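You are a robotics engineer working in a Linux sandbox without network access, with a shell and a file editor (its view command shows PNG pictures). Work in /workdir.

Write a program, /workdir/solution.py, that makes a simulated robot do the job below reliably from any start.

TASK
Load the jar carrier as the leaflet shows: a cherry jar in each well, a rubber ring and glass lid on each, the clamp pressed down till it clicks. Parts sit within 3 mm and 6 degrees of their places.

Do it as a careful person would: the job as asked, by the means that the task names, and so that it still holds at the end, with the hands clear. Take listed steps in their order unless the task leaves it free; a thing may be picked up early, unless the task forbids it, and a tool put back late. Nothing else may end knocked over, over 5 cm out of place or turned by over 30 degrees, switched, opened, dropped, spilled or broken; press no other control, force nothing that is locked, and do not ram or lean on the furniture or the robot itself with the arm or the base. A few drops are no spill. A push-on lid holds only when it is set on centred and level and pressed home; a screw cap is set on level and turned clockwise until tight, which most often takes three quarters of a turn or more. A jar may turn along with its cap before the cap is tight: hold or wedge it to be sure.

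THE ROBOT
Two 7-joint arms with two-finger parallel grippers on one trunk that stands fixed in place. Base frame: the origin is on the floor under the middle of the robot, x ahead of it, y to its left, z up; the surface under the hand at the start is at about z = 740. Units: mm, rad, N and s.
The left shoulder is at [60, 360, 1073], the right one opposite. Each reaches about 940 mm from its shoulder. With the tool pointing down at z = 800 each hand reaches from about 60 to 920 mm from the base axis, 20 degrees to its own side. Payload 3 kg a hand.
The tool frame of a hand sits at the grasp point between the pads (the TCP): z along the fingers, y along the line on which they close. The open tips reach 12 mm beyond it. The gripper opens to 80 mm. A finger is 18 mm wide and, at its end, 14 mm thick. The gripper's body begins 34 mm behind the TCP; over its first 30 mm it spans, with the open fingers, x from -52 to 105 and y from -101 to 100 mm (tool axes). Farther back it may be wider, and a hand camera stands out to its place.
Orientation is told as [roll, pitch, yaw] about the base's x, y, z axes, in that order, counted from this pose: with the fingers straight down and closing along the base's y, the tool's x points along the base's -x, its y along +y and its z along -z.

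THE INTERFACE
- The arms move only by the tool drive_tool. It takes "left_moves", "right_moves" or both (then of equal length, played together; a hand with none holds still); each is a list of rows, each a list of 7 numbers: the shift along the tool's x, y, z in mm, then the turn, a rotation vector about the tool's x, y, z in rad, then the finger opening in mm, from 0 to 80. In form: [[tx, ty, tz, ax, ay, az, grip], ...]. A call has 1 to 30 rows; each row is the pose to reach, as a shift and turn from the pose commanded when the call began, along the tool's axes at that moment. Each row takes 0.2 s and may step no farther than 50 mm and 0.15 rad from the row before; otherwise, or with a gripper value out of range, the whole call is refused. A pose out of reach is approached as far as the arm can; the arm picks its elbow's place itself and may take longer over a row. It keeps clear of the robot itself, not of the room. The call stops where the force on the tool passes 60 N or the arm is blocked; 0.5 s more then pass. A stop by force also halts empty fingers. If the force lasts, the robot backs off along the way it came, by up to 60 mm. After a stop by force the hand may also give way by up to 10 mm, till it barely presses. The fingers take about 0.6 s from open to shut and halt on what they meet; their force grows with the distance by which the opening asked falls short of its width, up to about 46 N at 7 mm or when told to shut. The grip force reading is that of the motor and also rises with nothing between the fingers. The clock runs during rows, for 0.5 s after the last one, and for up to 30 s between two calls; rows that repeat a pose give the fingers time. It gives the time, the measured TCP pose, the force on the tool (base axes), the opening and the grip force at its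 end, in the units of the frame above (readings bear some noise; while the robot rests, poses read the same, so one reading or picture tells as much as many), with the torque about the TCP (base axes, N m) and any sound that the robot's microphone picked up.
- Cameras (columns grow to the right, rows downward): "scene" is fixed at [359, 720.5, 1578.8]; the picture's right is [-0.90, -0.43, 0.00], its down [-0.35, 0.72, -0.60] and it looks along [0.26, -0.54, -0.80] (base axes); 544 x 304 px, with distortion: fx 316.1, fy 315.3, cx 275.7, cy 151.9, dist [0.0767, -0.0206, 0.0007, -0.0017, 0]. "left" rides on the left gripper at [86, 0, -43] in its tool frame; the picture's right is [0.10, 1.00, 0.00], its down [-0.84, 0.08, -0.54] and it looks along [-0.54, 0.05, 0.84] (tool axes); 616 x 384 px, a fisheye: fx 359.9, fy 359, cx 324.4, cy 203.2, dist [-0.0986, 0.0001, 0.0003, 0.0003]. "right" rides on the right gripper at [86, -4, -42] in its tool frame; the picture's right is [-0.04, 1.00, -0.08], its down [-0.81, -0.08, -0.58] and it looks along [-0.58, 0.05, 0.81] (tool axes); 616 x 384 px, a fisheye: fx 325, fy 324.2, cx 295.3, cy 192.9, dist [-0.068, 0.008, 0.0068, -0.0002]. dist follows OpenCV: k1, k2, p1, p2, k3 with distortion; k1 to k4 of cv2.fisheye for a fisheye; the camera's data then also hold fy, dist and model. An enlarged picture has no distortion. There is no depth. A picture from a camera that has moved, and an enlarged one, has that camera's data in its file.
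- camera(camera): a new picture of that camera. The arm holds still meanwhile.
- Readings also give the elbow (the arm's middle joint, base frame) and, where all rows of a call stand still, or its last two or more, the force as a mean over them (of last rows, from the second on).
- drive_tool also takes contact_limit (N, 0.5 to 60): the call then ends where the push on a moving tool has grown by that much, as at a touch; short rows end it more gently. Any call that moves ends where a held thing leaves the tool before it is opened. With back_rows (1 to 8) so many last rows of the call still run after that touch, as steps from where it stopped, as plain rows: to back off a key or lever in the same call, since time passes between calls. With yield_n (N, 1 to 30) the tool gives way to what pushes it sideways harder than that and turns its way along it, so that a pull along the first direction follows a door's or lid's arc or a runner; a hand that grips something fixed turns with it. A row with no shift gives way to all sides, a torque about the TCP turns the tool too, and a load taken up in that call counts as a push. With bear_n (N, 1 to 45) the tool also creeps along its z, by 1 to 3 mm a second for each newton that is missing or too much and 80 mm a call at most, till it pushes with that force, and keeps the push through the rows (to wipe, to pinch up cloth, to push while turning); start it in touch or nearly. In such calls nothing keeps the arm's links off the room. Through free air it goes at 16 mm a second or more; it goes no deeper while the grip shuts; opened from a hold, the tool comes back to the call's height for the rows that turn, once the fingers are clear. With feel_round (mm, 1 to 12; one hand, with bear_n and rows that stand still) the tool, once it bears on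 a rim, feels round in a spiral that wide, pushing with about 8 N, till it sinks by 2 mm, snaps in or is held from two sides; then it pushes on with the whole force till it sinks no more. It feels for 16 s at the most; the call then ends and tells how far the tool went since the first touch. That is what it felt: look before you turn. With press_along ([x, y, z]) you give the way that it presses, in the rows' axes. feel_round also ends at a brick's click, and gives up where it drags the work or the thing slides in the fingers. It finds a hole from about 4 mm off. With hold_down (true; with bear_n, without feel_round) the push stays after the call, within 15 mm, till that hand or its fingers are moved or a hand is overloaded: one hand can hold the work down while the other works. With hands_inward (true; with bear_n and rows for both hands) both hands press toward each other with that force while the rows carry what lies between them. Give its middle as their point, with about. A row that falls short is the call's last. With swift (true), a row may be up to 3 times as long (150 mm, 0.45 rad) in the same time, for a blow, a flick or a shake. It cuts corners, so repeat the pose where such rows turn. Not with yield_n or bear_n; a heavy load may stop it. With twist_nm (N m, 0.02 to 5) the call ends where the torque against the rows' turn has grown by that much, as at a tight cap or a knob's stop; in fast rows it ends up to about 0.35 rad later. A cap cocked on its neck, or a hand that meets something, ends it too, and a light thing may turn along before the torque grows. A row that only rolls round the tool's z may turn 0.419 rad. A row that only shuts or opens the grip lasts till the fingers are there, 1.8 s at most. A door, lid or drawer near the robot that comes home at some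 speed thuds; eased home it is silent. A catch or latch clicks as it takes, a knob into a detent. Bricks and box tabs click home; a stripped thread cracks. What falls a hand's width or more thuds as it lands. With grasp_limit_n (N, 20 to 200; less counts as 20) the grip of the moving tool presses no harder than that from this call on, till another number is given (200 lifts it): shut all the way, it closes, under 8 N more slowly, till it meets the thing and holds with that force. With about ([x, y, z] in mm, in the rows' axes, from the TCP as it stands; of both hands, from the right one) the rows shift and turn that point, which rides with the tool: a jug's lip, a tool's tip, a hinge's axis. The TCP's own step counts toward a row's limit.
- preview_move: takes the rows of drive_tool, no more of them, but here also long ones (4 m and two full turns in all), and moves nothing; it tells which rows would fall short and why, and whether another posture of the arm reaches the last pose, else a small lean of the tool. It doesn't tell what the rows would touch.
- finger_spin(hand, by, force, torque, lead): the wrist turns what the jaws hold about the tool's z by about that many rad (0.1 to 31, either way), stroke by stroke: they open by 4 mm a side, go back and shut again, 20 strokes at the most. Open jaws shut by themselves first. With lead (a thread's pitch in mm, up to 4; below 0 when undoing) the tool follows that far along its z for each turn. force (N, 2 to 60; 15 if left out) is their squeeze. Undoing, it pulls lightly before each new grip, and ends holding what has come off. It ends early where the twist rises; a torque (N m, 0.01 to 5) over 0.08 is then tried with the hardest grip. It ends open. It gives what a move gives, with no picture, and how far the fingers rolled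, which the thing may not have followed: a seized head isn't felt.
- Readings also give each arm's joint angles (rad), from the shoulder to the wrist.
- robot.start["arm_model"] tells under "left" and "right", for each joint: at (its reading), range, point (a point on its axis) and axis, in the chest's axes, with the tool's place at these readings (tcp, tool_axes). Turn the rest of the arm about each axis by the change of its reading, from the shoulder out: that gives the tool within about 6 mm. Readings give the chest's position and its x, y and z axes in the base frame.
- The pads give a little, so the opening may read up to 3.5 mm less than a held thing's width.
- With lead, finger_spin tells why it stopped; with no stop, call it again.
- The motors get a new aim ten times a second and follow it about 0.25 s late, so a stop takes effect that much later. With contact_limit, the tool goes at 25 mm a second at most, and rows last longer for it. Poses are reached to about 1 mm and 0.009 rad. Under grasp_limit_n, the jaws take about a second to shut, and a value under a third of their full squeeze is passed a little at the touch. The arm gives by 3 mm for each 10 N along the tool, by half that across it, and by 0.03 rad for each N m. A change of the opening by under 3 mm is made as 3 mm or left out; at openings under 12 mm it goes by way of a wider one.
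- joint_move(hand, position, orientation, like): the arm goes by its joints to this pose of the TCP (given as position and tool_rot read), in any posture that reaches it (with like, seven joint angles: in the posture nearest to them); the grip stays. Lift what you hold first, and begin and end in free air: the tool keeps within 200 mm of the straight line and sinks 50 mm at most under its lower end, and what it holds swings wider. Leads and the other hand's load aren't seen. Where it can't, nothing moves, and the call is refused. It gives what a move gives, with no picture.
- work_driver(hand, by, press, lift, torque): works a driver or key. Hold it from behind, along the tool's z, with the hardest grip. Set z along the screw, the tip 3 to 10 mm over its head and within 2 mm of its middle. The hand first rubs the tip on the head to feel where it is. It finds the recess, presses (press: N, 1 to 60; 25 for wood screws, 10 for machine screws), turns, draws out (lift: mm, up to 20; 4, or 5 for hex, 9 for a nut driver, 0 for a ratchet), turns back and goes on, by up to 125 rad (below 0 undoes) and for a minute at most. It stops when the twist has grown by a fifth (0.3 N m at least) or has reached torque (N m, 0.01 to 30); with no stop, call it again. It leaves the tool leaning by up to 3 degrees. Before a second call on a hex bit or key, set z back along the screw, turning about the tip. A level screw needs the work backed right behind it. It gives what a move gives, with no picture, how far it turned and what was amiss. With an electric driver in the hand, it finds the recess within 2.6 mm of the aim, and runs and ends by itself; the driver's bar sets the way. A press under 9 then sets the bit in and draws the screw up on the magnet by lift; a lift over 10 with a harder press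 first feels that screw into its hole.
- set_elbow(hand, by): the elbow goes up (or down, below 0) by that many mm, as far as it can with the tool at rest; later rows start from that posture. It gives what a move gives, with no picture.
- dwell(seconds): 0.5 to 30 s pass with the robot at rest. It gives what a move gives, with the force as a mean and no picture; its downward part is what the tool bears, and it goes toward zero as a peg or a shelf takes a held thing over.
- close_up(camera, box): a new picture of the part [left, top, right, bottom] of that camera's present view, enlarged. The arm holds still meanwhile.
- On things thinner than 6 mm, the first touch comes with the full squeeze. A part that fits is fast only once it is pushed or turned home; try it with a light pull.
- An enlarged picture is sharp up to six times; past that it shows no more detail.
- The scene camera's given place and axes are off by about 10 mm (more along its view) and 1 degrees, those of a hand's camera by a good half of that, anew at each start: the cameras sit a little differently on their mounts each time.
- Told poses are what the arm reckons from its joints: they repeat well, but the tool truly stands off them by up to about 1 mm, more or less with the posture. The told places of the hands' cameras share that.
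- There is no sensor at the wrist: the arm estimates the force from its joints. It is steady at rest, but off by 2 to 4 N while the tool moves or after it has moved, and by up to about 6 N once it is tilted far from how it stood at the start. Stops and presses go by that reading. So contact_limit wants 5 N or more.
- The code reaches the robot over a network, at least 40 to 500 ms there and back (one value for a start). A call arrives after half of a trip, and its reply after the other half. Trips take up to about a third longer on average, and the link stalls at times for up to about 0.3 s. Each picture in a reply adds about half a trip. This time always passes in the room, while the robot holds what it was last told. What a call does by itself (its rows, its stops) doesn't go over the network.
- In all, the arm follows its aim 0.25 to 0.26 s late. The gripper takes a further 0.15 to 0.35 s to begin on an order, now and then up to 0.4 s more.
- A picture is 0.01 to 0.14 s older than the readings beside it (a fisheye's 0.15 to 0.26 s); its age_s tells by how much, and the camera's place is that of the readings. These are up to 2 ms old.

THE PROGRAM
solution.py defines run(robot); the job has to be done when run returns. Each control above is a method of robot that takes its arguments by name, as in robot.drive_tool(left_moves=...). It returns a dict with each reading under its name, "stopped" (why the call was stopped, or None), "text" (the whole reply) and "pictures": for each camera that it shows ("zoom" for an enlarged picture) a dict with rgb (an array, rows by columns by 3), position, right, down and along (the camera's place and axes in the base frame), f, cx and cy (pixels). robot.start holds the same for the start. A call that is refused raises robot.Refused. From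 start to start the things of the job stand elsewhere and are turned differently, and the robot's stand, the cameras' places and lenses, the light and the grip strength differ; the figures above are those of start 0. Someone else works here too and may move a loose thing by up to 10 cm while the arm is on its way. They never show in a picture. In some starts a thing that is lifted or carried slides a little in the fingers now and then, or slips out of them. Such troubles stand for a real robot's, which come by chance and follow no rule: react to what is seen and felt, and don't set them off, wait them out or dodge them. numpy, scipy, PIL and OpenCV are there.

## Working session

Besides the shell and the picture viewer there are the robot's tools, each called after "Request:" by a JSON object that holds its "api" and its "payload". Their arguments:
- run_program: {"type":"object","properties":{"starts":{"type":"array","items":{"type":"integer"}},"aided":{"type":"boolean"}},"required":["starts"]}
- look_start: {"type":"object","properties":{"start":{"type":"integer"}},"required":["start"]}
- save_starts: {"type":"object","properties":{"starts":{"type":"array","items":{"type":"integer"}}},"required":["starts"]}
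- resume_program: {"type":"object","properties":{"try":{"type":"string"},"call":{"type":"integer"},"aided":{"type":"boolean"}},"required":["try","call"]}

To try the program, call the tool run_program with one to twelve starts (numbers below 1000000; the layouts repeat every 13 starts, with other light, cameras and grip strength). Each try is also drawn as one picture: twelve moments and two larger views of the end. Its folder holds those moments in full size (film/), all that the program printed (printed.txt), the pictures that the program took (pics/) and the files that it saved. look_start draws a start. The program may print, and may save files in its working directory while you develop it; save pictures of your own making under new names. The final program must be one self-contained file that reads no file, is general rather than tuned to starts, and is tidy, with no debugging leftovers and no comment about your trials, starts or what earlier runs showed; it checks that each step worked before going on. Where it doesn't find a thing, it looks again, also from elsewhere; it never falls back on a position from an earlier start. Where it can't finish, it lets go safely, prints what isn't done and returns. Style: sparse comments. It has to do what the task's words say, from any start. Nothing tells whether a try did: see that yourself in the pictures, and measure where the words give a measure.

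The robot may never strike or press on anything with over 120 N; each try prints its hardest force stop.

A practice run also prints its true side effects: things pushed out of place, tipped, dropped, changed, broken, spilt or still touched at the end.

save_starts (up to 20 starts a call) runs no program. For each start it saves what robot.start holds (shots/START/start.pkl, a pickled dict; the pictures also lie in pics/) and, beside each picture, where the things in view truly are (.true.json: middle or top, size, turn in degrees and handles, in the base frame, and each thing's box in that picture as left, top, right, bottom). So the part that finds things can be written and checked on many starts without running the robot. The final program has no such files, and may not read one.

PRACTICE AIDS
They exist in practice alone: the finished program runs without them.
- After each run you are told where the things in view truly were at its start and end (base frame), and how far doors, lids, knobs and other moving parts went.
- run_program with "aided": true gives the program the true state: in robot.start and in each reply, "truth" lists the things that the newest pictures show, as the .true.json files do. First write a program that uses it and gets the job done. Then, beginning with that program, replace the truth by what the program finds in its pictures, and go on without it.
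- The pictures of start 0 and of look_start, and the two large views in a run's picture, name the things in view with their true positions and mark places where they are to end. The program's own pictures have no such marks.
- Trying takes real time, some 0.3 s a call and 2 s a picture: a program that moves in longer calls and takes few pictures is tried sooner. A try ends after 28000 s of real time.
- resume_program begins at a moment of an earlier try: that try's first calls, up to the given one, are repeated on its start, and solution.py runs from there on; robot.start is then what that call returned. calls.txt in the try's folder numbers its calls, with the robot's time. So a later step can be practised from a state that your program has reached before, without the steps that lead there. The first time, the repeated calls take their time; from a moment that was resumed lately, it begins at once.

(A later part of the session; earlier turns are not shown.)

```bash
cd /workdir; sed -n 1,480p dev/main.py
```

```text
"""Loads the jar carrier: a jar in each well, a ring and a lid on each jar, then the clamp."""
import copy
import itertools
import warnings
from collections import namedtuple

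import cv2
import numpy as np
from scipy.optimize import least_squares
from scipy.spatial import Delaunay
from scipy.spatial.transform import Rotation

# Geometry

UP = np.array([0.0, 0.0, 1.0])
FLAT = np.array([1.0, 1.0, 0.0])
QUARTER = np.pi / 2


def turn(vector):
    return Rotation.from_rotvec(vector).as_matrix()


def unit(angle):
    return np.stack([np.cos(angle), np.sin(angle), np.zeros_like(angle)], -1)


def wrap(angle, period=2 * np.pi):
    return (angle + period / 2) % period - period / 2


def gap(a, b):
    return np.linalg.norm((a - b) * FLAT, axis=-1)


def tool_axes(roll=0.0, pitch=0.0, yaw=0.0):
    return Rotation.from_euler("xyz", [roll, pitch, yaw]).as_matrix() * [-1, 1, -1]


class Pose:
    def __init__(self, p, R=np.eye(3)):
        self.p, self.R = np.array(p, float), R

    def __call__(self, points):
        return points @ self.R.T + self.p

    def __matmul__(self, other):
        return Pose(self(other.p), self.R @ other.R)

    def inverse(self):
        return Pose(-self.p @ self.R, self.R.T)

    def shifted(self, shift):
        return Pose(self.p + shift, self.R)

    def raised(self, height):
        return self.shifted(height * UP)

    def spun(self, angle):
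        return Pose(self.p, self.R @ turn(angle * UP))

    def nudged(self, change):
        return Pose(self.p + change[:3], turn(change[3:]) @ self.R)

    def rotvec(self):
        return Rotation.from_matrix(self.R).as_rotvec()

    def tilt(self):
        return np.arccos(min(1.0, abs(self.R[2, 2])))

    def yaw(self):
        return np.arctan2(self.R[1, 0], self.R[0, 0])

    def near(self, other, distance, angle):
        step = self.inverse() @ other
        return np.linalg.norm(step.p) < distance and np.linalg.norm(step.rotvec()) < angle


# The parts, in mm from the middle of their foot, for a carrier 200 mm across

RED = np.array([1.0, -0.7, -0.3], np.float32)
GREY = np.array([-1.0, 0.3, 0.7], np.float32)
ANY = np.zeros(3)
WELLS = 61.8 * unit((np.arange(4) + 0.5) * QUARTER)
RING_WALL = 25.3


def circle(eye, r, z, colour=ANY, side=0, centre=0.0, count=90):
    """Edge points as place, outward normal and colour inside; side 1 keeps the half facing the eye."""
    out = unit(np.arange(count) * 2 * np.pi / count)
    points = r * out + z * UP + centre
    facing = np.sum((eye - points) * out, 1)
    return np.c_[points, out, np.tile(colour, (count, 1))][side * facing >= 0]


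def jar_edges(eye):
    return [circle(eye, 28, 62), circle(eye, 28, 55, side=1), circle(eye, 22.3, 62, side=1)]


def ring_edges(eye):
    return [circle(eye, 28, 0, RED, 1), circle(eye, 28, 2.7, RED, -1),
            circle(eye, 22.6, 2.7, -RED, 1), circle(eye, 22.6, 0, -RED, -1)]


def lid_edges(eye):
    return [circle(eye, 27.8, 13.9, count=140), circle(eye, 28, 0, side=1)]


def clamp_edges(eye):
    edges = [circle(eye, 66.9, 3, count=120), circle(eye, 56.7, 3, count=120), circle(eye, 13.75, 28, count=60)]
    for spoke in unit(np.arange(4) * QUARTER):
        for out in (np.cross(UP, spoke), np.cross(spoke, UP)):
            edges += [np.r_[r * spoke + 3.75 * out + 3 * UP, out, ANY] for r in range(22, 55, 2)]
    return edges


def carrier_edges(eye):
    edges = [circle(eye, 99.1, 5, GREY, count=300)]
    for well in WELLS:
        edges += [circle(eye, 28.6, 18, centre=well, count=60), circle(eye, 26.9, 5, ANY, -1, well, 40),
                  circle(eye, 30.5, 5, ANY, 1, well, 40)]
    return edges


def hoops(r, *heights):
    return np.vstack([r * unit(np.arange(0, 2 * np.pi, min(8 / r, 1))) + z * UP for z in heights])


# Colour at that height on the inside radii and not on the outside ones, with the least telling contrast.
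Look = namedtuple("Look", "height colour inside outside contrast")


class Kind:
    """seat: height of its foot when loaded; entry: where it starts to engage; tips, width: the grip."""

    def __init__(self, name, edges, body, look, seat=0.0, entry=0.0, tips=0.0, width=0.0, fourfold=False):
        self.name, self.edges, self.body, self.look = name, edges, np.vstack(body), look
        self.seat, self.entry, self.tips, self.width, self.fourfold = seat, entry, tips, width, fourfold
        self.radius, _, self.height = self.body.max(0)


JAR = Kind("jar", jar_edges, [hoops(28, 0, 20, 40, 62), hoops(21, 71.5)],
           Look(62, RED, [0], [25.5], 0.25), seat=5, entry=18, tips=46, width=55)
RING = Kind("ring", ring_edges, [hoops(28, 0, 3)],
            Look(2, RED, [25.5], [16, 35], 0.04), seat=67, entry=76.5, tips=1, width=5.5)
LID = Kind("lid", lid_edges, [hoops(28, 0, 14), hoops(14, 14)],
           Look(14, GREY, [8, 20], [38], 0.06), seat=70, entry=76.5, tips=4, width=55)
CLAMP = Kind("clamp", clamp_edges, [hoops(67, 0, 3), hoops(14, 28)],
             Look(22, GREY, [4], [27], 0.25), seat=84, entry=122.5, tips=4, width=28, fourfold=True)
CARRIER = Kind("carrier", carrier_edges,
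               [hoops(100, 5), hoops(8, *range(14, 85, 10)), hoops(4, 93, 103, 113, 123)]
               + [hoops(31, 18) + well for well in WELLS], Look(5, GREY, [35, 88], [114], 0.08), fourfold=True)
LEAFLET = np.array([(x, y, 290 - 2.76 * abs(x - 105)) for x in range(0, 211, 5) for y in range(-240, 241, 16)
                    if x <= 105 or abs(y) == 240])


# Vision

CELL = 2.5
Fit = namedtuple("Fit", "pose scale quality")


def camera_pose(picture):
    axes = np.array([picture["right"], picture["down"], picture["along"]]).T
    return Pose(picture["position"], Rotation.from_matrix(axes).as_matrix())


def project(lens, camera, points):
    x, y, z = np.moveaxis((points - camera.p) @ camera.R, -1, 0)
    if lens.get("model") == "fisheye":
        r = np.hypot(x, y) + 1e-9
        angle = np.arctan2(r, z)
        bent = angle * (1 + sum(k * angle ** (2 * i + 2) for i, k in enumerate(lens["dist"])))
        k = np.where(angle < 1.0, bent, 9.0) / r
    else:
        k = 1 / np.maximum(z, 1e-3)
    return np.stack([lens["cx"] + lens["f"] * k * x, lens["cy"] + lens.get("fy", lens["f"]) * k * y], -1)


class View:
    def __init__(self, arm, picture):
        self.arm, self.picture = arm, picture
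        self.tool = camera_pose(picture) @ arm.told_mount.inverse()
        self.log = np.log(cv2.GaussianBlur(np.asarray(picture["rgb"], np.float32), (0, 0), 1.0) + 12)

    def camera(self):
        return self.tool @ self.arm.mount

    def project(self, points):
        return project(self.picture, self.camera(), points)

    def sample(self, uv):
        uv = np.clip(uv, -9, 9999).astype(np.float32)
        return cv2.remap(self.log, uv[..., 0], uv[..., 1], cv2.INTER_LINEAR, borderValue=(np.nan,) * 3)

    def colours(self, points):
        return self.sample(self.project(points))

    def without(self, bodies):
        """The same view with the outlines of these point sets blanked out."""
        mask = np.zeros(self.log.shape[:2], np.uint8)
        for points in bodies:
            uv = self.project(points)
            uv /= np.maximum(1, np.abs(uv).max(1, keepdims=True) / 20000)
            cv2.fillPoly(mask, [cv2.convexHull(uv.astype(np.int32))], 1)
        view = copy.copy(self)
        view.log = np.where(mask[..., None], np.float32("nan"), self.log)
        return view


def trace(view, shape, pose, scale, reach):
    """Looks for each edge point within reach mm of where the pose puts it."""
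    eye = view.camera().p
    edges = np.vstack(shape(pose.inverse()(eye) / scale))
    points, out = pose(edges[:, :3] * scale), edges[:, 3:6] @ pose.R.T
    uv = view.project(points)
    along = view.project(points + np.cross(pose.R[:, 2], out) * 0.1) - uv
    normal = along[:, ::-1] * [1, -1] / (np.linalg.norm(along, axis=1, keepdims=True) + 1e-9)
    normal *= np.sign(np.sum(normal * (view.project(points + out * 0.1) - uv), 1))[:, None]
    per_mm = view.picture["f"] / np.linalg.norm(points.mean(0) - eye)
    n = max(3, int(reach * per_mm))
    steps = np.arange(-n - 2, n + 3)
    line = uv[:, None] + steps[:, None] * normal[:, None]
    across = normal[:, None, ::-1] * [1, -1]
    profile = sum(view.sample(line + k * across) for k in (-2, 0, 2)) / 3
    slope = profile[:, :-2] - profile[:, 2:]
    signed = np.einsum("nkc,nc->nk", slope, edges[:, 6:])
    response = np.where(edges[:, 6:].any(1)[:, None], signed, np.linalg.norm(slope, axis=2) / 2)
    seen = np.isfinite(response[:, n - 1:n + 4]).all(1)
    response = np.nan_to_num(response)
    best = np.argmax(response[:, 1:-1] * np.exp(-(steps[2:-2] / n) ** 2), 1) + 1
    a, b, c = (response[np.arange(len(best)), best + k] for k in (-1, 0, 1))
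    offset = best - n - 1 + np.clip((c - a) / (2 * np.maximum(2 * b - a - c, 1e-6)), -1, 1)
    strong = seen & (b > 0.02)
    expected = max(seen.sum(), min(len(seen) / 4, 80))
    return edges[strong, :3], (uv + offset[:, None] * normal)[strong], normal[strong] / per_mm, expected


def fit(views, shape, pose, scale, spread, reaches=(5, 2.5, 1.2), seeds=None):
    """Fits a shape to the edges in the views. spread tells how far x, y, z, the two tilts, the yaw,
    the scale and the six figures of the camera's mount may be off. The quality is the share of
    edge points that agree in the worst view."""
    spread = np.pad(np.array(spread, float), (0, 13 - len(spread)))
    free = np.diag(spread)[spread > 0]
    arm, mount = views[0].arm, views[0].arm.mount

    def state(values):
        change = values @ free
        arm.mount = mount.nudged(change[7:])
        return pose.nudged(change[:6]), scale + change[6]

    def errors(values):
        at, size = state(values)
        return [np.sum((view.project(at(model * size)) - uv) * normal, 1)
                for view, (model, uv, normal, _) in zip(views, traces)]

    values = np.zeros(len(free))
    for step, reach in enumerate(reaches):
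        if seeds and step == 0:
            traces = [trace(view, shape, seed, scale, 1.2) for view, seed in zip(views, seeds)]
        else:
            traces = [trace(view, shape, *state(values), reach) for view in views]
        values = least_squares(lambda v: np.concatenate(errors(v) + [0.3 * v]), values, loss="cauchy",
                               f_scale=reach / 6, max_nfev=25).x
    quality = min(np.sum(np.abs(error) < 0.45) / found[3] for error, found in zip(errors(values), traces))
    return Fit(*state(values), quality)


def grid(centre, half_x, half_y):
    x, y = np.mgrid[-half_x:half_x:CELL, -half_y:half_y:CELL]
    return np.stack([x, y, 0 * x], -1) + centre


def likeness(view, kind, ground, scale):
    """How much each cell looks like the middle of a part, going by the colours all round it."""
    look = kind.look
    top = view.colours(ground + look.height * scale * UP) @ look.colour
    full = cv2.GaussianBlur(top, (9, 9), 4) if kind is JAR else cv2.dilate(top, None) if kind is RING else top
    bare = cv2.erode(top, None) if kind is JAR else top
    pad, (rows, cols) = 60, top.shape
    full, bare = (np.pad(image + 0 * top, pad, constant_values=np.nan) for image in (full, bare))

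    def at(image, offset):
        i, j = pad + np.round(offset[:2] * scale / CELL).astype(int)
        return image[i:i + rows, j:j + cols]

    contrast = [np.min([at(full, r * u) for r in look.inside], 0) - np.max([at(bare, r * u) for r in look.outside], 0)
                for u in unit(np.arange(16) * np.pi / 8)]
    return np.where(np.isnan(contrast).sum(0) > 2, np.nan, np.maximum(np.sort(contrast, 0)[3], 0))


def sightings(views, kind, ground, scale):
    """Likely places of a kind of part, best first, as the views agree on them."""
    maps = np.array([likeness(view, kind, ground, scale) for view in views])
    slack = cv2.getStructuringElement(cv2.MORPH_ELLIPSE, (9, 9) if len(views) > 1 else (1, 1))
    total = sum(cv2.GaussianBlur(cv2.dilate(np.nan_to_num(m), slack), (0, 0), 2.5) for m in maps)
    score = total / (cv2.GaussianBlur(np.isfinite(maps).sum(0).astype(np.float32), (0, 0), 8) + 0.5)
    while score.max() > (kind.look.contrast if len(views) > 1 else 0):
        place = ground[np.unravel_index(score.argmax(), score.shape)]
        yield place
        score[gap(ground, place) < 45] = 0


def measure(view, kind, guess, scale, spread):
    """The best fit of a part that lies within some 30 mm of the guess."""
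    places = [guess.p, *itertools.islice(sightings([view], kind, grid(guess.p, *[kind.radius + 55] * 2), scale), 1)]
    spins = np.arange(-3, 3) * QUARTER / 6 if kind.fourfold else [0.0]
    fits = [fit([view], kind.edges, Pose(place, guess.R).spun(spin), scale, spread, reaches)
            for place in places for spin in spins for reaches in ((10, 5, 2.5, 1.2), (4, 2, 1.2))]
    return max(fits, key=lambda found: found.quality)


def roughness(views, ground):
    """From 0 for bare table to 1 for cells in which most views show an edge."""
    maps = []
    for view in views:
        top = cv2.GaussianBlur(view.colours(ground + 6 * UP) @ np.float32([[1, 3], [0, -3], [0, 0]]), (5, 5), 1.0)
        slope = np.linalg.norm(np.dstack(np.gradient(top, axis=(0, 1))), axis=2)
        maps.append(cv2.dilate(np.nan_to_num(slope), None) + 0 * slope)
    return np.clip((np.nan_to_num(np.nanmedian(maps, 0), nan=1) - 0.025) / 0.025, 0, 1)


def find_leaflet(views, ground, carrier):
    """The middle of the leaflet's front edge: a pale strip with table before and beside it."""
    wood = np.abs(gap(ground, carrier) - 150) < 30
    maps = [view.colours(ground) @ GREY for view in views]
    pale = np.nanmin([m - np.nanmedian(m[wood]) for m in maps if np.isfinite(m[wood]).mean() > 0.2], 0)
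    pale = np.nan_to_num(np.clip(pale / 0.25, 0, 1), nan=0.5)
    patch, found = grid(0, 290, 290), []
    for heading in np.arange(-0.7, 0.7, 0.025):
        back, side = patch @ unit(heading), np.abs(patch @ unit(heading + QUARTER))
        zones = [(0 < back) & (back < 25) & (side < 190), (-25 < back) & (back < 0) & (side < 190),
                 (0 < back) & (back < 50) & (side > 235) & (side < 270)]
        kernel = sum(weight * zone / zone.sum() for weight, zone in zip((1.5, -1, -0.5), zones))
        score = cv2.filter2D(pale, -1, kernel, borderType=cv2.BORDER_REPLICATE)
        score[(ground - carrier) @ unit(heading) < 60] = -np.inf
        found.append((score.max(), Pose(ground[np.unravel_index(score.argmax(), score.shape)]).spun(heading)))
    return max(found, key=lambda entry: entry[0])[1]


# Arms

class Setback(Exception):
    """A step did not work; the job looks again and retries."""


# A held part: the tool's pose in the part's frame.
Hold = namedtuple("Hold", "kind grip scale")
TIP = 12.0
HAND = [((-24, -102, -64), (24, 102, -34)), ((-33, -104, -105), (33, 104, -64)), ((-54, -18, -110), (0, 18, -42)),
        ((0, -20, -105), (107, 20, -28)), ((-60, -60, -290), (60, 60, -105))]


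def finger_boxes(opening):
    return [np.sort([(-9, sign * opening / 2, back), (9, sign * (opening / 2 + thickness), front)], 0)
            for sign in (-1, 1) for thickness, back, front in ((15, -10, TIP), (22, -22, -10), (30, -34, -22))]


def corners(box):
    return np.array(list(itertools.product(*np.transpose(box))), float)


HAND_CORNERS = np.vstack([corners(box) for box in HAND])


class Arm:
    def __init__(self, robot, side, rest, lookouts):
        start = robot.start
        self.robot, self.side, self.sign = robot, side, 1 if side == "left" else -1
        self.shoulder = start["chest position"] + np.array(start["arm_model"][side]["point"][1]) @ start["chest axes"]
        self.rest, self.lookouts = Pose(rest, tool_axes()), lookouts
        self.read(start)
        self.aim, self.opening, self.hold = self.pose, 80.0, None
        self.lens = start["pictures"][side]
        self.told_mount = self.mount = self.pose.inverse() @ camera_pose(self.lens)

    def read(self, reply):
        self.reply = reply
        self.pose = Pose(reply[self.side + "_position"], tool_axes(*reply[self.side + "_tool_rot"]))
        self.width = reply[self.side + "_grip_width"]

    def angles(self, pose):
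        """Roll, pitch and yaw, the yaw unwrapped about the middle of the wrist's range, and that middle."""
        roll, pitch, yaw = Rotation.from_matrix(pose.R * [-1, 1, -1]).as_euler("xyz")
        x, y, _ = pose.p - self.shoulder
        easy = np.arctan2(y, x) - self.sign * np.pi / 4
        return np.array([roll, pitch, easy + wrap(yaw - easy)]), easy

    def wrist(self, tool):
        z = tool.R[:, 2]
        inward = np.cross(z, np.cross(self.shoulder - tool.p, z))
        return tool.p - 207 * z + 88 * inward / np.linalg.norm(inward)

    def strain(self, tool):
        """A cost that grows toward the limits of the arm and is infinite beyond them."""
        stretch = np.linalg.norm(self.wrist(tool) - self.shoulder)
        if stretch > 718 or gap(tool.p, self.shoulder) < 270:
            return np.inf
        angles, easy = self.angles(tool)
        twist = abs(angles[2] - easy)
        return np.inf if twist > 2.65 else max(0, stretch - 700) / 2 + max(0, twist - 2) * 10

    def load(self):
        """The held part's points in the tool's frame."""
        return self.hold.grip.inverse()(self.hold.kind.body * self.hold.scale)

    def room(self, tool, points, boxes):
        """The distance of the points from each of these boxes of the tool, and from the forearm."""
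        low, high = np.transpose(boxes, (1, 0, 2))[:, :, None]
        local = tool.inverse()(points[gap(points, tool.p) < 150 + 250 * tool.tilt()])
        hand = np.linalg.norm(np.maximum(np.maximum(low - local, local - high), 0), axis=2).min(1, initial=99)
        wrist = self.wrist(tool)
        back = (self.shoulder - wrist) / np.linalg.norm(self.shoulder - wrist)
        inner = np.cross(back, tool.R[:, 2])
        inner *= self.sign / np.linalg.norm(inner)
        balls = wrist + np.array([a * back + b * inner for a in (0, 50, 100, 150) for b in (0, 40, 78)])
        high_points = points[points[:, 2] > wrist[2] - 130]
        return np.append(hand, np.linalg.norm(high_points - balls[:, None], axis=2).min(initial=199) - 54)

    def route(self, start, goal, step):
        (a, _), (b, _) = self.angles(start), self.angles(goal)
        count = int(max(np.linalg.norm(goal.p - start.p) / step, np.abs(b - a).sum() / 0.14)) + 1
        share = np.linspace(0, 1, count + 1)[:, None]
        points = start.p + share * (goal.p - start.p)
        radius = gap(points, self.shoulder)[:, None]
        points += (points - self.shoulder) * FLAT * np.maximum(min(340, *radius[[0, -1], 0]) / radius - 1, 0)
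        return [Pose(p, tool_axes(*angles)) for p, angles in zip(points, a + share * (b - a))][1:]

    def drive(self, poses, **limits):
        """Runs through the poses and tells whether the last one was reached."""
        for first in range(0, len(poses), 30):
            batch = poses[first:first + 30]
            steps = [self.aim.inverse() @ pose for pose in batch]
            rows = [np.r_[step.p, step.rotvec(), self.opening].tolist() for step in steps]
            self.read(self.robot.drive_tool(**{self.side + "_moves": rows}, **limits))
            halted = self.reply["stopped"] or "out of reach" in self.reply["text"]
            self.aim = self.pose if halted else batch[-1]
            if self.hold and abs(self.width - self.hold.kind.width * self.hold.scale) > 3.8:
                name, self.hold = self.hold.kind.name, None
                raise Setback(f"the {name} is not in the fingers")
            if self.reply["stopped"] or halted and not self.pose.near(batch[-1], 3, 0.03):
                return False
        return True

    def move(self, *goals):
        poses = []
        for start, goal in zip((self.aim,) + goals, goals):
            poses += self.route(start, goal, 30) + [goal]
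        if not self.drive(poses) or not self.pose.near(goals[-1], 6, 0.05):
            self.aim = self.pose
            raise Setback(f"the {self.side} arm did not get there")

    def lower(self, goal, step, force=8):
        """Goes down till a touch, making up for the arm's sideways lag; gives the height left."""
        foot = self.hold.grip.inverse().p if self.hold else TIP * UP
        goal = goal.shifted((self.aim(foot) - self.pose(foot)) * FLAT)
        self.drive(self.route(self.aim, goal, step), contact_limit=force)
        return self.pose.p[2] - goal.p[2]

    def open(self, opening):
        self.opening, self.hold = float(min(opening, 80)), None
        self.drive([self.aim] * 2)

    def shut(self, hold):
        self.opening = 0.0
        self.drive([self.aim] * 4, grasp_limit_n=20 if hold.kind is RING else 200)
        self.hold = hold

    def look(self, centre=None, radius=0.0):
        """The whole picture, or an enlarged one round a point, with the fingers blanked out."""
        if centre is None:
            picture = self.robot.camera(camera=self.side)["pictures"][self.side]
        else:
            camera, size = self.pose @ self.mount, np.array(np.shape(self.lens["rgb"])[1::-1])
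            middle = np.clip(project(self.lens, camera, centre), 20, size - 20)
            half = self.lens["f"] * radius / np.linalg.norm(centre - camera.p)
            box = np.clip([middle - half, middle + half], 0, size).astype(int).ravel().tolist()
            picture = self.robot.close_up(camera=self.side, box=box)["pictures"]["zoom"]
        view = View(self, picture)
        return view.without(view.tool(corners(box + [[-2], [2]])) for box in finger_boxes(self.width))
```

```bash
cd /workdir; sed -n 480,960p dev/main.py
```

```text
        return view.without(view.tool(corners(box + [[-2], [2]])) for box in finger_boxes(self.width))


# The job

class Part:
    def __init__(self, kind, pose):
        self.kind, self.pose = kind, pose


Way = namedtuple("Way", "cost arm grip spin")
LEANS = (0.0, 0.15, 0.25, 0.35, 0.5, 0.65, 0.8)


def cheapest(ways):
    return min(ways, key=lambda way: way.cost, default=Way(np.inf, None, None, 0.0))


class Job:
    def __init__(self, robot):
        self.arms = [Arm(robot, "right", (380, -440, 1100), (-30, -360)),
                     Arm(robot, "left", (340, 570, 1100), (280, 600))]
        self.table, self.scale = 740.0, 1.0
        self.carrier = self.leaflet = self.ground = self.clutter = None
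        self.loose, self.loaded, self.on_table, self.failed = [], [], [], []
        self.surveys = 0

    # What stands where

    def seat(self, kind, well):
        return self.carrier @ Pose(((0 if well is None else WELLS[well]) + kind.seat * UP) * self.scale)

    def body(self, kind, pose):
        return pose(kind.body * self.scale)

    def loaded_bodies(self, but=None):
        return [self.body(kind, self.seat(kind, well)) for kind, well in self.loaded if well != but]

    def obstacles(self, but=None):
        if self.carrier is None:
            return np.empty((0, 3))
        return np.vstack([self.body(CARRIER, self.carrier), self.leaflet(LEAFLET), *self.loaded_bodies()]
                         + [self.body(part.kind, part.pose) for part in self.loose if part is not but])

    def survey(self):
        """Pictures of the whole table, from other places each time."""
        ahead, yaw = ((0, 0.0), (70, 0.3), (30, -0.3))[self.surveys % 3]
        self.surveys += 1
        views = []
        for arm in self.arms:
            inner, outer = arm.lookouts
            for x, y, pitch in ((400, inner, 0.2), (560, inner, 0), (560, outer, 0), (420, outer, 0.15)):
                self.travel(arm, Pose((x + ahead, y, 1120), tool_axes(0, pitch, yaw)))
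                view = arm.look()
                views.append(view.without([view.tool(arm.load())] if arm.hold else []))
        return views

    def take_stock(self, views):
        ground = grid((660, 180, self.table), 480, 780)
        place = next(sightings(views, CARRIER, ground, self.scale), None)
        if place is None and not self.loaded:
            raise Setback("the carrier is not in sight")
        if place is not None and (self.carrier is None or not self.loaded or gap(place, self.carrier.p) > 15):
            self.carrier = Pose(place, self.carrier.R if self.carrier else np.eye(3))
        self.leaflet = find_leaflet(views, ground, self.carrier.p)
        clutter = roughness(views, ground)
        views = [view.without([self.leaflet(LEAFLET), *self.loaded_bodies()]) for view in views]
        self.loose = []
        for kind, count in ((JAR, 4), (CLAMP, 1), (RING, 4), (LID, 4)):
            places = (p for p in sightings(views, kind, ground, self.scale) if self.unclaimed(p))
            for place in itertools.islice(places, count - sum(done is kind for done, _ in self.loaded)):
                self.loose.append(Part(kind, Pose(place)))
        for part in self.loose + [Part(CARRIER, self.carrier)]:
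            clutter[gap(ground, part.pose.p) < part.kind.radius * self.scale + 12] = 0
            self.on_table.append(part.pose.p[:2])
        self.ground, self.clutter = ground, cv2.GaussianBlur(clutter, (0, 0), 3)

    def unclaimed(self, place):
        back, side, _ = self.leaflet.inverse()(place)
        return (back < -15 or abs(side) > 230) and all(gap(place, part.pose.p) > 40 for part in self.loose)

    # Planning

    def grips(self, kind, lean):
        height = kind.tips * self.scale + TIP * np.cos(lean) + 8 * np.sin(lean)
        return [Pose((0, side * RING_WALL * self.scale, height), tool_axes(pitch=lean))
                for side in ((-1, 1) if kind is RING else (0,))]

    def cost(self, arm, tool, opening, points):
        other = next(a for a in self.arms if a is not arm)
        strain = arm.strain(tool)
        if strain == np.inf or min(gap(tool.p, other.rest.p), gap(tool.p, other.shoulder)) < 330:
            return np.inf
        room = arm.room(tool, points, HAND + finger_boxes(opening))
        room = np.append(room, tool(HAND_CORNERS)[:, 2].min() - self.table)
        if room.min() < 1:
            return np.inf
        cost = strain + np.sum(np.maximum(15 - room, 0) ** 2) / 15
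        if tool.p[2] < self.table + 45:
            cells = (tool(np.outer([-1, 1], [0, opening / 2 + 14, 0])) - self.ground[0, 0]) / CELL
            rows, cols = np.clip(cells[:, :2], 0, np.array(self.clutter.shape) - 1).astype(int).T
            cost += 40 * self.clutter[rows, cols].sum()
        return cost + 40 * sum(who is arm and tool.near(pose, 30, 0.6) for who, pose in self.failed)

    def way(self, arm, place, grip, opening, points, square=False):
        """The best turn of a grip about the place of a part; square allows quarter turns only."""
        ways = []
        for spin in np.arange(0, 2 * np.pi, QUARTER if square else QUARTER / 6):
            tool = place.spun(spin) @ grip
            cost = self.cost(arm, tool, opening, points)
            if cost < np.inf:
                swing = abs(arm.angles(tool)[0][2] - arm.angles(arm.aim)[0][2])
                ways.append(Way(cost + 2 * np.sqrt(swing), arm, grip, spin))
        return cheapest(ways)

    def opening(self, kind, play):
        return kind.width * self.scale + play

    def seat_ways(self, kind, well):
        """The arms and grips that can seat a part, with the tool as upright as may be."""
        seat, points = self.seat(kind, well), self.obstacles()
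        for lean in LEANS:
            ways = [self.way(arm, seat, grip, self.opening(kind, 10), points, kind.fourfold)
                    for arm in self.arms for grip in self.grips(kind, lean)]
            if cheapest(ways).cost < np.inf:
                return [way for way in ways if way.cost < cheapest(ways).cost + 25]
        raise Setback(f"no hand can reach the seat of the {kind.name}")

    def direct_way(self, part, seat_ways):
        points = self.obstacles(part)
        picks = [self.way(way.arm, self.footing(part), way.grip, self.opening(part.kind, 16), points,
                          part.kind.fourfold) for way in seat_ways]
        return cheapest(pick._replace(cost=pick.cost + way.cost - cheapest(seat_ways).cost)
                        for pick, way in zip(picks, seat_ways))

    def relay_way(self, part):
        points, best = self.obstacles(part), cheapest([])
        for lean in LEANS:
            extra = 25 + 40 * lean
            if extra < best.cost:
                way = cheapest(self.way(arm, self.footing(part), grip, self.opening(part.kind, 16), points)
                               for arm in self.arms for grip in self.grips(part.kind, lean))
                best = cheapest([best, way._replace(cost=way.cost + extra)])
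        return best

    @staticmethod
    def footing(part):
        """A ring levels itself between the pads; other parts are gripped as they lean."""
        return Pose(part.pose.p) if part.kind is RING else part.pose

    def free_places(self, kind, near):
        """Bare spots of the table, best first."""
        radius = kind.radius * self.scale
        size = int((radius + 20) / CELL) * 2 + 1
        disc = cv2.getStructuringElement(cv2.MORPH_ELLIPSE, (size, size))
        clutter = cv2.filter2D(self.clutter, -1, disc / disc.sum())[::6, ::6].ravel()
        places = self.ground[::6, ::6].reshape(-1, 3)
        inside = Delaunay(self.on_table, qhull_options="QJ").find_simplex(places[:, :2]) >= 0
        places, clutter = places[inside], clutter[inside]
        points = self.obstacles()
        room = np.array([gap(points, place).min() - radius for place in places])
        score = 300 * clutter + np.maximum(40 - room, 0) + gap(places, near) / 30
        return [Pose(places[i]) for i in np.argsort(score) if room[i] > 8]

    # Moving

    def travel(self, arm, goal):
        for other in self.arms:
            if other is not arm and not other.pose.near(other.rest, 10, 0.1):
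                self.cross(other, other.rest)
        self.cross(arm, goal)

    def cross(self, arm, goal):
        """Up, over and down, at a level that clears everything on the way."""
        points, boxes = self.obstacles(), HAND + finger_boxes(arm.width)
        if arm.hold:
            boxes = boxes + [(arm.load().min(0), arm.load().max(0))]
        lowest = 40 + arm.hold.grip.p[2] if arm.hold else 110
        for level in self.table + np.arange(lowest, 340, 10):
            ends = [pose.raised(max(level - pose.p[2], 0)) for pose in (arm.aim, goal)]
            if all(arm.room(pose, points, boxes).min() > 12 for pose in arm.route(*ends, 20)):
                break
        arm.move(*(end for end, pose in zip(ends, (arm.aim, goal)) if end.p[2] > pose.p[2]), goal)

    # Getting the bearings

    def touch_table(self, arm):
        grip, points = Pose(TIP * UP, tool_axes()), self.obstacles()
        for place in self.free_places(LID, arm.shoulder + (480, -150 * arm.sign, 0)):
            way = self.way(arm, place, grip, 24, points)
            if way.cost < 10:
                tool = place.spun(way.spin) @ grip
                arm.open(24)
                self.travel(arm, tool.raised(100))
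                if arm.lower(tool.raised(22), 5) < 3 and arm.lower(tool.raised(-25), 1.6, 6) > 3:
                    height = arm.pose.p[2] - TIP
                    arm.move(tool.raised(100))
                    return height
                self.failed.append((arm, tool))
                break
        raise Setback("the table was not felt")

    def calibrate(self, arm):
        """Finds the camera's true mount from views all round one part; gives the parts' scale."""
        points, plans = self.obstacles(), []
        for part in self.loose:
            x, y, _ = part.pose.p - arm.shoulder
            top = Pose(part.pose.p * FLAT + (self.table + part.kind.look.height) * UP)
            tools = [top.spun(np.arctan2(y, x) + arm.sign * spin) @ Pose(offset, tool_axes()) for spin, offset in
                     ((0, (-60, 120, 260)), (0, (-60, -120, 260)), (1.4, (-10, 0, 120)), (0, (-10, 0, 120)),
                      (-1.4, (-30, 0, 120)), (-2.9, (-10, 0, 120)))]
            cost = sum(self.cost(arm, tool, 80, points) for tool in tools) + abs(np.hypot(x, y) - 550) / 20
            plans.append((cost + {RING: 0, LID: 20, JAR: 30, CLAMP: 30}[part.kind], part, top, tools))
        cost, part, top, tools = min(plans, key=lambda plan: plan[0])
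        if cost == np.inf:
            raise Setback("there is no part in reach to calibrate the camera on")
        self.failed.append((arm, tools[0]))
        kind, guess, views, seeds = part.kind, top.raised(-part.kind.look.height), [], []
        arm.open(80)
        for tool in tools:
            self.travel(arm, tool)
            views.append(arm.look(top.p, kind.radius + 35))
            seeds.append(measure(views[-1], kind, guess, self.scale, (20, 20, 15, 0, 0, kind.fourfold)).pose)
            guess = Pose(guess.p, seeds[0].R)
        spread = (20, 20, 0, 0.05, 0.05, kind.fourfold, 0.1, 6, 6, 12, 0.012, 0.012, 0.012)
        found = fit(views, kind.edges, guess, self.scale, spread, (60, 2.5, 1.2, 0.8), seeds)
        if found.quality < 0.4 or found.pose.tilt() > 0.05:
            arm.mount = arm.told_mount
            raise Setback("the views for calibrating the camera disagree")
        return found.scale

    def check_carrier(self):
        grip = Pose((-40, 0, 210), tool_axes())
        points = self.obstacles()
        way = cheapest(self.way(arm, self.carrier, grip, 80, points) for arm in self.arms)
        if way.cost == np.inf:
            raise Setback("the carrier is out of reach")
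        self.travel(way.arm, self.carrier.spun(way.spin) @ grip)
        view = way.arm.look(self.carrier.p, 130).without(self.loaded_bodies())
        found = measure(view, CARRIER, self.carrier, self.scale, (15, 15, 0, 0, 0, 0.3))
        if found.quality < 0.35:
            raise Setback("the carrier is not where it was")
        self.carrier = Pose(found.pose.p, self.carrier.R).spun(wrap(found.pose.yaw() - self.carrier.yaw(), QUARTER))

    def get_bearings(self):
        views = self.survey()
        self.take_stock(views)
        heights = [self.touch_table(arm) for arm in self.arms]
        self.table = np.mean([height for height in heights if height < min(heights) + 3])
        self.scale = np.mean([self.calibrate(arm) for arm in reversed(self.arms)])
        self.take_stock(views)
        self.check_carrier()

    # Handling one part

    def inspect(self, arm, part):
        kind = part.kind
        view = arm.look(part.pose.p + kind.look.height * UP, kind.radius + 28)
        guess = Pose(part.pose.p * FLAT + self.table * UP).spun(part.pose.yaw())
        found = measure(view, kind, guess, self.scale, (10, 10, 0, 0, 0, 0.3 * kind.fourfold))
        propped = fit([view], kind.edges, found.pose, self.scale, (10, 10, 10, 0.2, 0.2, 0.1 * kind.fourfold))
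        if propped.quality > found.quality + 0.15 and propped.pose.p[2] > self.table + 2.5:
            found = propped
        if found.quality < 0.45:
            raise Setback(f"the {kind.name} is not where it was")
        part.pose = found.pose

    def pick(self, part, seat_ways):
        """Picks the part up; gives the arm, and whether that hold can seat it."""
        kind, seen_by = part.kind, None
        for _ in range(4):
            direct = self.direct_way(part, seat_ways)
            way = direct if direct.cost < 25 else cheapest([direct, self.relay_way(part)])
            if way.cost == np.inf:
                raise Setback(f"no hand can get at the {kind.name}")
            arm, tool = way.arm, self.footing(part).spun(way.spin) @ way.grip
            hover = tool.raised(100 if kind is CLAMP else 70)
            if arm is seen_by and arm.pose.near(hover, 20, 0.3):
                break
            self.failed.append((arm, tool))
            arm.open(self.opening(kind, 16))
            self.travel(arm, hover)
            self.inspect(arm, part)
            self.failed.pop()
            seen_by, tool = arm, self.footing(part).spun(way.spin) @ way.grip
        self.failed.append((arm, tool))
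        if arm.lower(tool.raised((kind.height - kind.tips) * self.scale + 5), 5) > 2.5:
            raise Setback(f"something is in the way above the {kind.name}")
        if kind in (RING, CLAMP):
            left = arm.lower(tool.raised(-4), 1, 6) - 4
            arm.move(arm.aim.raised(1))
        else:
            left = arm.lower(tool, 3)
        if left > 3:
            raise Setback(f"the fingers did not get round the {kind.name}")
        arm.shut(Hold(kind, way.grip, self.scale))
        arm.move(arm.aim.raised(15))
        self.failed.pop()
        self.loose.remove(part)
        return arm, way is direct

    def check_hold(self, arm):
        """Measures how the part sits in the fingers; tells whether it could."""
        kind, grip, scale = arm.hold
        guess = arm.pose @ grip.inverse()
        view = arm.look(guess(kind.look.height * scale * UP), min(kind.radius + 12, 60))
        spread = (3, 3, 3 * (kind is not RING), 0.1, 0.1, 0.1 * kind.fourfold)
        found = fit([view], kind.edges, guess, scale, spread)
        if found.quality > 0.4:
            pose = Pose(found.pose.p, guess.R) if kind is RING else found.pose
            arm.hold = Hold(kind, pose.inverse() @ view.tool, scale)
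        return found.quality > 0.4

    def set_down(self, arm, seat_ways=None):
        """Sets the held part on a bare spot, from which one of the seat ways can take it on."""
        kind, points = arm.hold.kind, self.obstacles()
        self.check_hold(arm)
        for place in self.free_places(kind, arm.pose.p):
            way = self.way(arm, place, arm.hold.grip, self.opening(kind, 12), points)
            part = Part(kind, place.spun(way.spin))
            if way.cost < 15 and (not seat_ways or self.direct_way(part, seat_ways).cost < 8):
                break
        else:
            raise Setback(f"there is no room to set the {kind.name} down")
        tool = part.pose @ arm.hold.grip
        self.failed.append((arm, tool))
        self.travel(arm, tool.raised(40))
        if arm.lower(tool.raised(6), 5) > 2.5 or arm.lower(tool.raised(-2), 1.5, 6) > 6:
            raise Setback("the spot is not free")
        self.failed.pop()
        arm.open(self.opening(kind, 12))
        self.loose.append(part)
        arm.move(tool.raised(70))
        return part

    def check_seat(self, arm, kind, well):
        seat = self.seat(kind, well)
        below, guess = (JAR, self.seat(JAR, well)) if kind in (RING, LID) else (CARRIER, self.carrier)
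        view = arm.look(*((seat.p, 45) if below is JAR else (guess.p, 115)))
        view = view.without([view.tool(arm.load() * 1.03)] + (self.loaded_bodies() if below is CARRIER else []))
        found = fit([view], below.edges, guess, self.scale, (5, 5, 0, 0, 0, 0.1 * below.fourfold), (4, 2, 1.2))
        if found.quality < 0.35:
            raise Setback(f"the {below.name} is not where it was")
        if below is CARRIER:
            self.carrier = found.pose
        return found.pose @ guess.inverse() @ seat

    def press(self, arm):
        for force in (15, 28, 40, 52):
            if "snap" in arm.reply["text"] or "click" in arm.reply["text"]:
                return
            arm.lower(arm.aim.raised(-6 - force / 3), 1, force)
        if "snap" not in arm.reply["text"] and "click" not in arm.reply["text"]:
            raise Setback("the clamp did not click")

    def put(self, arm, well):
        kind = arm.hold.kind
        seat, rise = self.seat(kind, well), (kind.entry - kind.seat) * self.scale
        way = self.way(arm, seat, arm.hold.grip, self.opening(kind, 10), self.obstacles(), kind.fourfold)
        tool = seat.spun(way.spin) @ arm.hold.grip
        self.failed.append((arm, tool))
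        self.travel(arm, tool.raised(rise + 35))
        self.check_hold(arm)
        seat = self.check_seat(arm, kind, well)
        self.failed.pop()
        tool = seat.spun(way.spin) @ arm.hold.grip
        if arm.lower(tool.raised(rise + 5), 5) > 2.5:
            raise Setback(f"something is in the way of the {kind.name}")
        if kind is RING:
            self.drop_ring(arm, tool.raised(rise), seat)
        elif arm.lower(tool.raised(-3), 2 if kind is CLAMP else 1.3, 7) > (18 if kind is CLAMP else 6):
            raise Setback(f"the {kind.name} did not go home")
        else:
            if kind is CLAMP:
                self.press(arm)
            arm.open(self.opening(kind, 10))
        arm.move(arm.aim.raised(90 if kind is CLAMP else 65))
        for _ in range(3):
            found = self.check_seated(arm, kind, seat)
            if found.quality > 0.5 and seat.near(found.pose, 3.5, 0.08):
                return True
            if kind is RING:
                self.reseat_ring(arm, found.pose, seat)
        return False

    def check_seated(self, arm, kind, seat):
        view = arm.look(seat.p + kind.look.height * UP, kind.radius + 18)
        return fit([view], kind.edges, seat, self.scale, (5, 5, 3, 0.1, 0.1, 0.1 * kind.fourfold), (5, 2.5, 1.2))

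    def drop_ring(self, arm, tool, seat):
        """The inner finger stops on the jar's rim, and after letting go wipes the ring off that rim."""
        outward = (tool.p - seat.p) * FLAT / gap(tool.p, seat.p)
        arm.lower(tool.raised(-5), 1, 5)
        arm.move(arm.aim.shifted(0.7 * UP + outward))
        arm.open(16)
        arm.move(arm.aim.shifted(3 * outward), arm.aim.shifted(6 * outward))

    def reseat_ring(self, arm, ring, seat):
        """Circles the shut fingertips inside the ring, just above the rim that it is caught on."""
        middle = Pose(seat.p + ((RING.entry - RING.seat) * self.scale + TIP + 1) * UP, arm.aim.R)
        start = middle.shifted(np.clip(ring.p - seat.p, -15, 15) * FLAT / 2)
        arm.open(0)
        arm.move(start.raised(15))
        if arm.lower(start, 1.5, 5) < 1.5:
            circuit = [middle @ Pose(u * (10, 8, 0)) for u in unit(np.linspace(0, 2.5 * np.pi, 25))]
            arm.drive([middle] + circuit + [middle], contact_limit=8)
        arm.move(arm.aim.raised(65))

    def back_off(self):
        for arm in self.arms:
            if arm.pose.p[2] < self.table + 200:
                if not arm.hold:
                    arm.open(max(arm.width + 6, 16))
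                arm.drive(arm.route(arm.aim, arm.aim.raised(70), 15))

    def load(self, kind, well):
        for arm in self.arms:
            if arm.hold:
                self.set_down(arm)
        parts = [part for part in self.loose if part.kind is kind]
        if not parts:
            raise Setback(f"no {kind.name} is in sight")
        part = min(parts, key=lambda part: gap(part.pose.p, self.carrier.p))
        seat_ways = self.seat_ways(kind, well)
        for _ in range(3):
            arm, direct = self.pick(part, seat_ways)
            if direct:
                if not self.put(arm, well):
                    print("NOT SEATED")
                self.loaded.append((kind, well))
                return
            part = self.set_down(arm, seat_ways)
        raise Setback(f"the {kind.name} does not come within reach")

    def persist(self, step, *args):
        for attempt in range(5):
            try:
                if attempt:
                    self.back_off()
                    if args:
                        self.take_stock(self.survey())
                        self.check_carrier()
                return step(*args)
            except Setback as setback:
                print("Trying again:", setback)
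        raise Setback("too many setbacks")


def run(robot):
    warnings.simplefilter("ignore", RuntimeWarning)
    job = Job(robot)
    try:
        job.persist(job.get_bearings)
        wells = sorted(range(4), key=lambda well: -job.seat(JAR, well).p[0])
        for kind, well in [*itertools.product((JAR, RING, LID), wells), (CLAMP, None)]:
            job.persist(job.load, kind, well)
        print("The carrier is loaded and the clamp has clicked.")
    except Setback as setback:
        print("Not finished:", setback)
    for arm in job.arms:
        job.cross(arm, arm.rest)
```

```bash
cd /workdir; cat dev/hook.py; cat dev/off.py; cat dev/mont.py
```

```text
# ---- development hook ----
import pickle, time, sys, traceback
np.set_printoptions(precision=1, suppress=True, linewidth=200)
_N={'ring':'rubber ring','lid':'glass lid','jar':'cherry jar','clamp':'lid clamp','carrier':'jar carrier'}
class _G: calls=0; truth=[]; fits=[]; where=[]; depth=0; clock=0; job=None; pics={}; alltruth=[]
class _Robot:
    def __init__(s,r): s._r=r; s.start=r.start; s.Refused=r.Refused
    def __getattr__(s,n):
        f=getattr(s._r,n)
        def g(**k):
            o=f(**k); _G.calls+=1; _G.clock=o.get('clock',_G.clock)
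            if o.get('pictures'):
                _G.truth=o.get('truth') or []
                for p in o['pictures'].values(): p['truth']=_G.truth; p['call']=_G.calls
            x=[l for l in o['text'].split('\n') if 'heard' in l or 'reach' in l]
            if x or (o['stopped'] and 'contact_limit' not in k): print('   !',_G.calls,o['stopped'],x)
            return o
        return g
def _err(name,pose,T,h):
    c=pose(np.array([0,0,h/2]));T=[t for t in T if t['name']==_N[name]]
    if not T: return 'at %s'%c
    t=min(T,key=lambda t:np.linalg.norm(t['centre']-c));s='err %s tilt %.1f/%s'%(c-t['centre'],np.degrees(pose.tilt()),t.get('tilt'))
    if name in('clamp','carrier') and 'yaw' in t: s+=' dyaw %.1f'%wrap(np.degrees(pose.yaw())-t['yaw'],90)
    return s
def _keep(v):
    c=v.picture['call']
    if c not in _G.pics: _G.pics[c]=dict(v.picture,rgb=cv2.imencode('.png',np.asarray(v.picture['rgb']))[1])
    return dict(call=c,mask=np.packbits(np.isnan(v.log[...,0])),side=v.arm.side,told=(v.arm.told_mount.p,v.arm.told_mount.R),mount=(v.arm.mount.p,v.arm.mount.R))
_K={k.name:k for k in(JAR,RING,LID,CLAMP,CARRIER)}
def _wrapfit(f,single):
    def g(views,shape,pose,scale,spread,*a,**k):
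        _G.depth+=1
        try: r=f(views,shape,pose,scale,spread,*a,**k)
        finally: _G.depth-=1
        if not _G.depth:
            V=[views] if isinstance(views,View) else views;full=shape.name if isinstance(shape,Kind) else shape.__name__;name=[n for n in _K if n in full.split('_')][-1]
            print('   fit',V[-1].picture['call'],_G.where[-1],full,'q %.2f'%r.quality,'moved',r.pose.p-pose.p,_err(name,r.pose,V[-1].picture['truth'],_K[name].height*r.scale))
            _G.fits.append(dict(views=[_keep(v) for v in V],name=name,where=_G.where[-1],guess=(pose.p,pose.R),scale=scale,spread=spread,result=(r.pose.p,r.pose.R),q=r.quality,table=_G.job.table,held=V[0].arm.hold and V[0].arm.hold.kind.name))
        return r
    return g
fit=_wrapfit(fit,0);measure=_wrapfit(measure,1)
if 'refine' in globals(): refine=_wrapfit(refine,1)
def _show(a):
    return a.side if isinstance(a,Arm) else a.name if isinstance(a,Kind) else '%s%s'%(a.kind.name,a.pose.p.round()) if isinstance(a,Part) else '' if isinstance(a,list) else '%.4g'%a if isinstance(a,float) else ' '.join(map(_show,a)) if isinstance(a,tuple) else '' if isinstance(a,Pose) else str(a)
def _wrap(n,loud):
    f=getattr(Job,n)
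    def g(s,*a,**k):
        _G.job=s;_G.where.append(n)
        if loud: print('[%d %.0fs] %s'%(_G.calls,_G.clock,n),_show(a))
        try: r=f(s,*a,**k)
        finally: _G.where.pop()
        if n in('touch_table','calibrate','pick'): print('   ->',_show(r),*([a[0].mount.p-a[0].told_mount.p] if n=='calibrate' else ['w',r[0].width,'rot',np.degrees(r[0].angles(r[0].pose)[0])] if n=='pick' else []))
        if n=='take_stock':
            T=[t for v in a[0] for t in v.picture['truth']];_G.fits.append(dict(views=[_keep(v) for v in a[0]],name='survey',where=n,table=s.table,scale=s.scale))
            C=[t for t in T if t['name']=='jar carrier']
            print('   stock',' '.join('%s(%d,%d)%s'%(p.kind.name,*p.pose.p[:2],'/%d'%min([gap(p.pose.p,np.array(t['centre'])) for t in T if t['name']==_N[p.kind.name]]+[999]) if T else '') for p in s.loose+[Part(CARRIER,s.carrier)]),'table %.1f scale %.3f'%(s.table,s.scale),C and (C[0]['foot_top_z'][0],C[0]['size'][0]/200))
        return r
    setattr(Job,n,g)
for _n in('touch_table','calibrate','pick','put','set_down','load','take_stock','press','reseat_ring','stand_up'):
    if hasattr(Job,_n): _wrap(_n,1)
for _n in list(vars(Job)):
    if _n.startswith(('check_','inspect','find_')): _wrap(_n,0)
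_lower=Arm.lower
def _l(s,goal,step,*a,**k):
    r=_lower(s,goal,step,*a,**k)
    if step<5 or s.reply['stopped']: print('   lower',_G.calls,'left %.1f'%r,'xy',(s.pose.p-goal.p)[:2],'z %.1f'%(s.pose.p[2]-_G.job.table),'F',s.reply[s.side+'_wrist_force'],(s.reply['stopped'] or '')[:30])
    return r
Arm.lower=_l
_run=run
def run(robot):
    t=time.process_time();t1=time.time()
    try: _run(_Robot(robot))
    except Exception: traceback.print_exc(file=sys.stdout)
    pickle.dump((_G.fits,_G.pics),open('fits.pkl','wb'));print('cpu %.0f real %.0f'%(time.process_time()-t,time.time()-t1))
import pickle,warnings,types,glob,sys
from main import *
from mont import mont
warnings.simplefilter('ignore');np.set_printoptions(precision=1,suppress=True,linewidth=200)
N={'ring':'rubber ring','lid':'glass lid','jar':'cherry jar','clamp':'lid clamp','carrier':'jar carrier'}
K={k.name:k for k in(JAR,RING,LID,CLAMP,CARRIER)}
def load(run,keep=lambda f:True):
    for path in sorted(glob.glob(f'/workdir/runs/{run}/fits.pkl')):
        F,P=pickle.load(open(path,'rb'))
        for f in F:
            f['call']=f['views'][-1]['call'];f['run']=path.split('/')[-2]
            if not keep(f): continue
            V=[]
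            for d in f['views']:
                pic=dict(P[d['call']]);pic['rgb']=cv2.imdecode(pic['rgb'],1)
                v=View(types.SimpleNamespace(told_mount=Pose(*d['told']),mount=Pose(*d['mount']),side=d['side']),pic)
                v.raw=v.log.copy();v.log[np.unpackbits(d['mask'])[:v.log.size//3].reshape(v.log.shape[:2])>0]=np.nan;V.append(v)
            f['V']=V;f['v']=V[-1];yield f
def truth(v,name,pose):
    T=[t for t in v.picture['truth'] if t['name']==N[name]]
    return min(T,key=lambda t:np.linalg.norm(t['centre']-pose.p-K[name].height/2*UP)) if T else None
def err(v,name,pose,scale):
    t=truth(v,name,pose)
    return pose(K[name].height*scale/2*UP)-t['centre'] if t else np.full(3,np.nan)
def draw(v,shape,pose,scale,txt=''):
    im=np.ascontiguousarray(v.picture['rgb'][...,::-1]).copy();im[np.isnan(v.log[...,0])]//=2
    e=np.vstack(shape(pose.inverse()(v.camera().p)/scale))
    for u in v.project(pose(e[:,:3]*scale)):
        if abs(u).max()<5000: cv2.circle(im,tuple((u*8).round().astype(int).tolist()),12,(0,255,0),-1,cv2.LINE_AA,3)
    cv2.putText(im,txt,(4,24),0,.8,(255,255,0),2);return im
if __name__=='__main__':
    ims=[]
    for a in sys.argv[3:]:
        run,calls=a.split(':');calls=[int(c) for c in calls.split(',')];seen=set()
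        for f in load(run,lambda f:f['call'] in calls and f['name']!='survey'):
            if f['call'] in seen: continue
            seen.add(f['call']);ims.append(draw(f['v'],K[f['name']].edges,Pose(*f['result']),f['scale'],'%s %d %s %.2f'%(f['run'][9:],f['call'],f['where'],f['q'])))
    mont(ims,'/workdir/pics/show.png',int(sys.argv[1]),int(sys.argv[2]))
import sys,cv2,numpy as np
def mont(files,out,cols=3,w=616):
    ims=[cv2.imread(f) if isinstance(f,str) else f for f in files]
    ims=[cv2.resize(i,(w,int(i.shape[0]*w/i.shape[1])),interpolation=cv2.INTER_AREA if w<i.shape[1] else cv2.INTER_CUBIC) for i in ims]
    for i,f in zip(ims,files):
        if isinstance(f,str): cv2.putText(i,'/'.join(f.split('/')[-3::2]),(3,14),0,.45,(255,255,0),1)
    rows=[]
    for k in range(0,len(ims),cols):
        r=ims[k:k+cols];h=max(i.shape[0] for i in r)
        row=np.zeros((h,w*cols,3),np.uint8)
        for j,i in enumerate(r): row[:i.shape[0],j*w:(j+1)*w]=i
        rows.append(row)
    cv2.imwrite(out,np.vstack(rows))
if __name__=='__main__':
    mont(sys.argv[4:],sys.argv[1],int(sys.argv[2]),int(sys.argv[3]))
```

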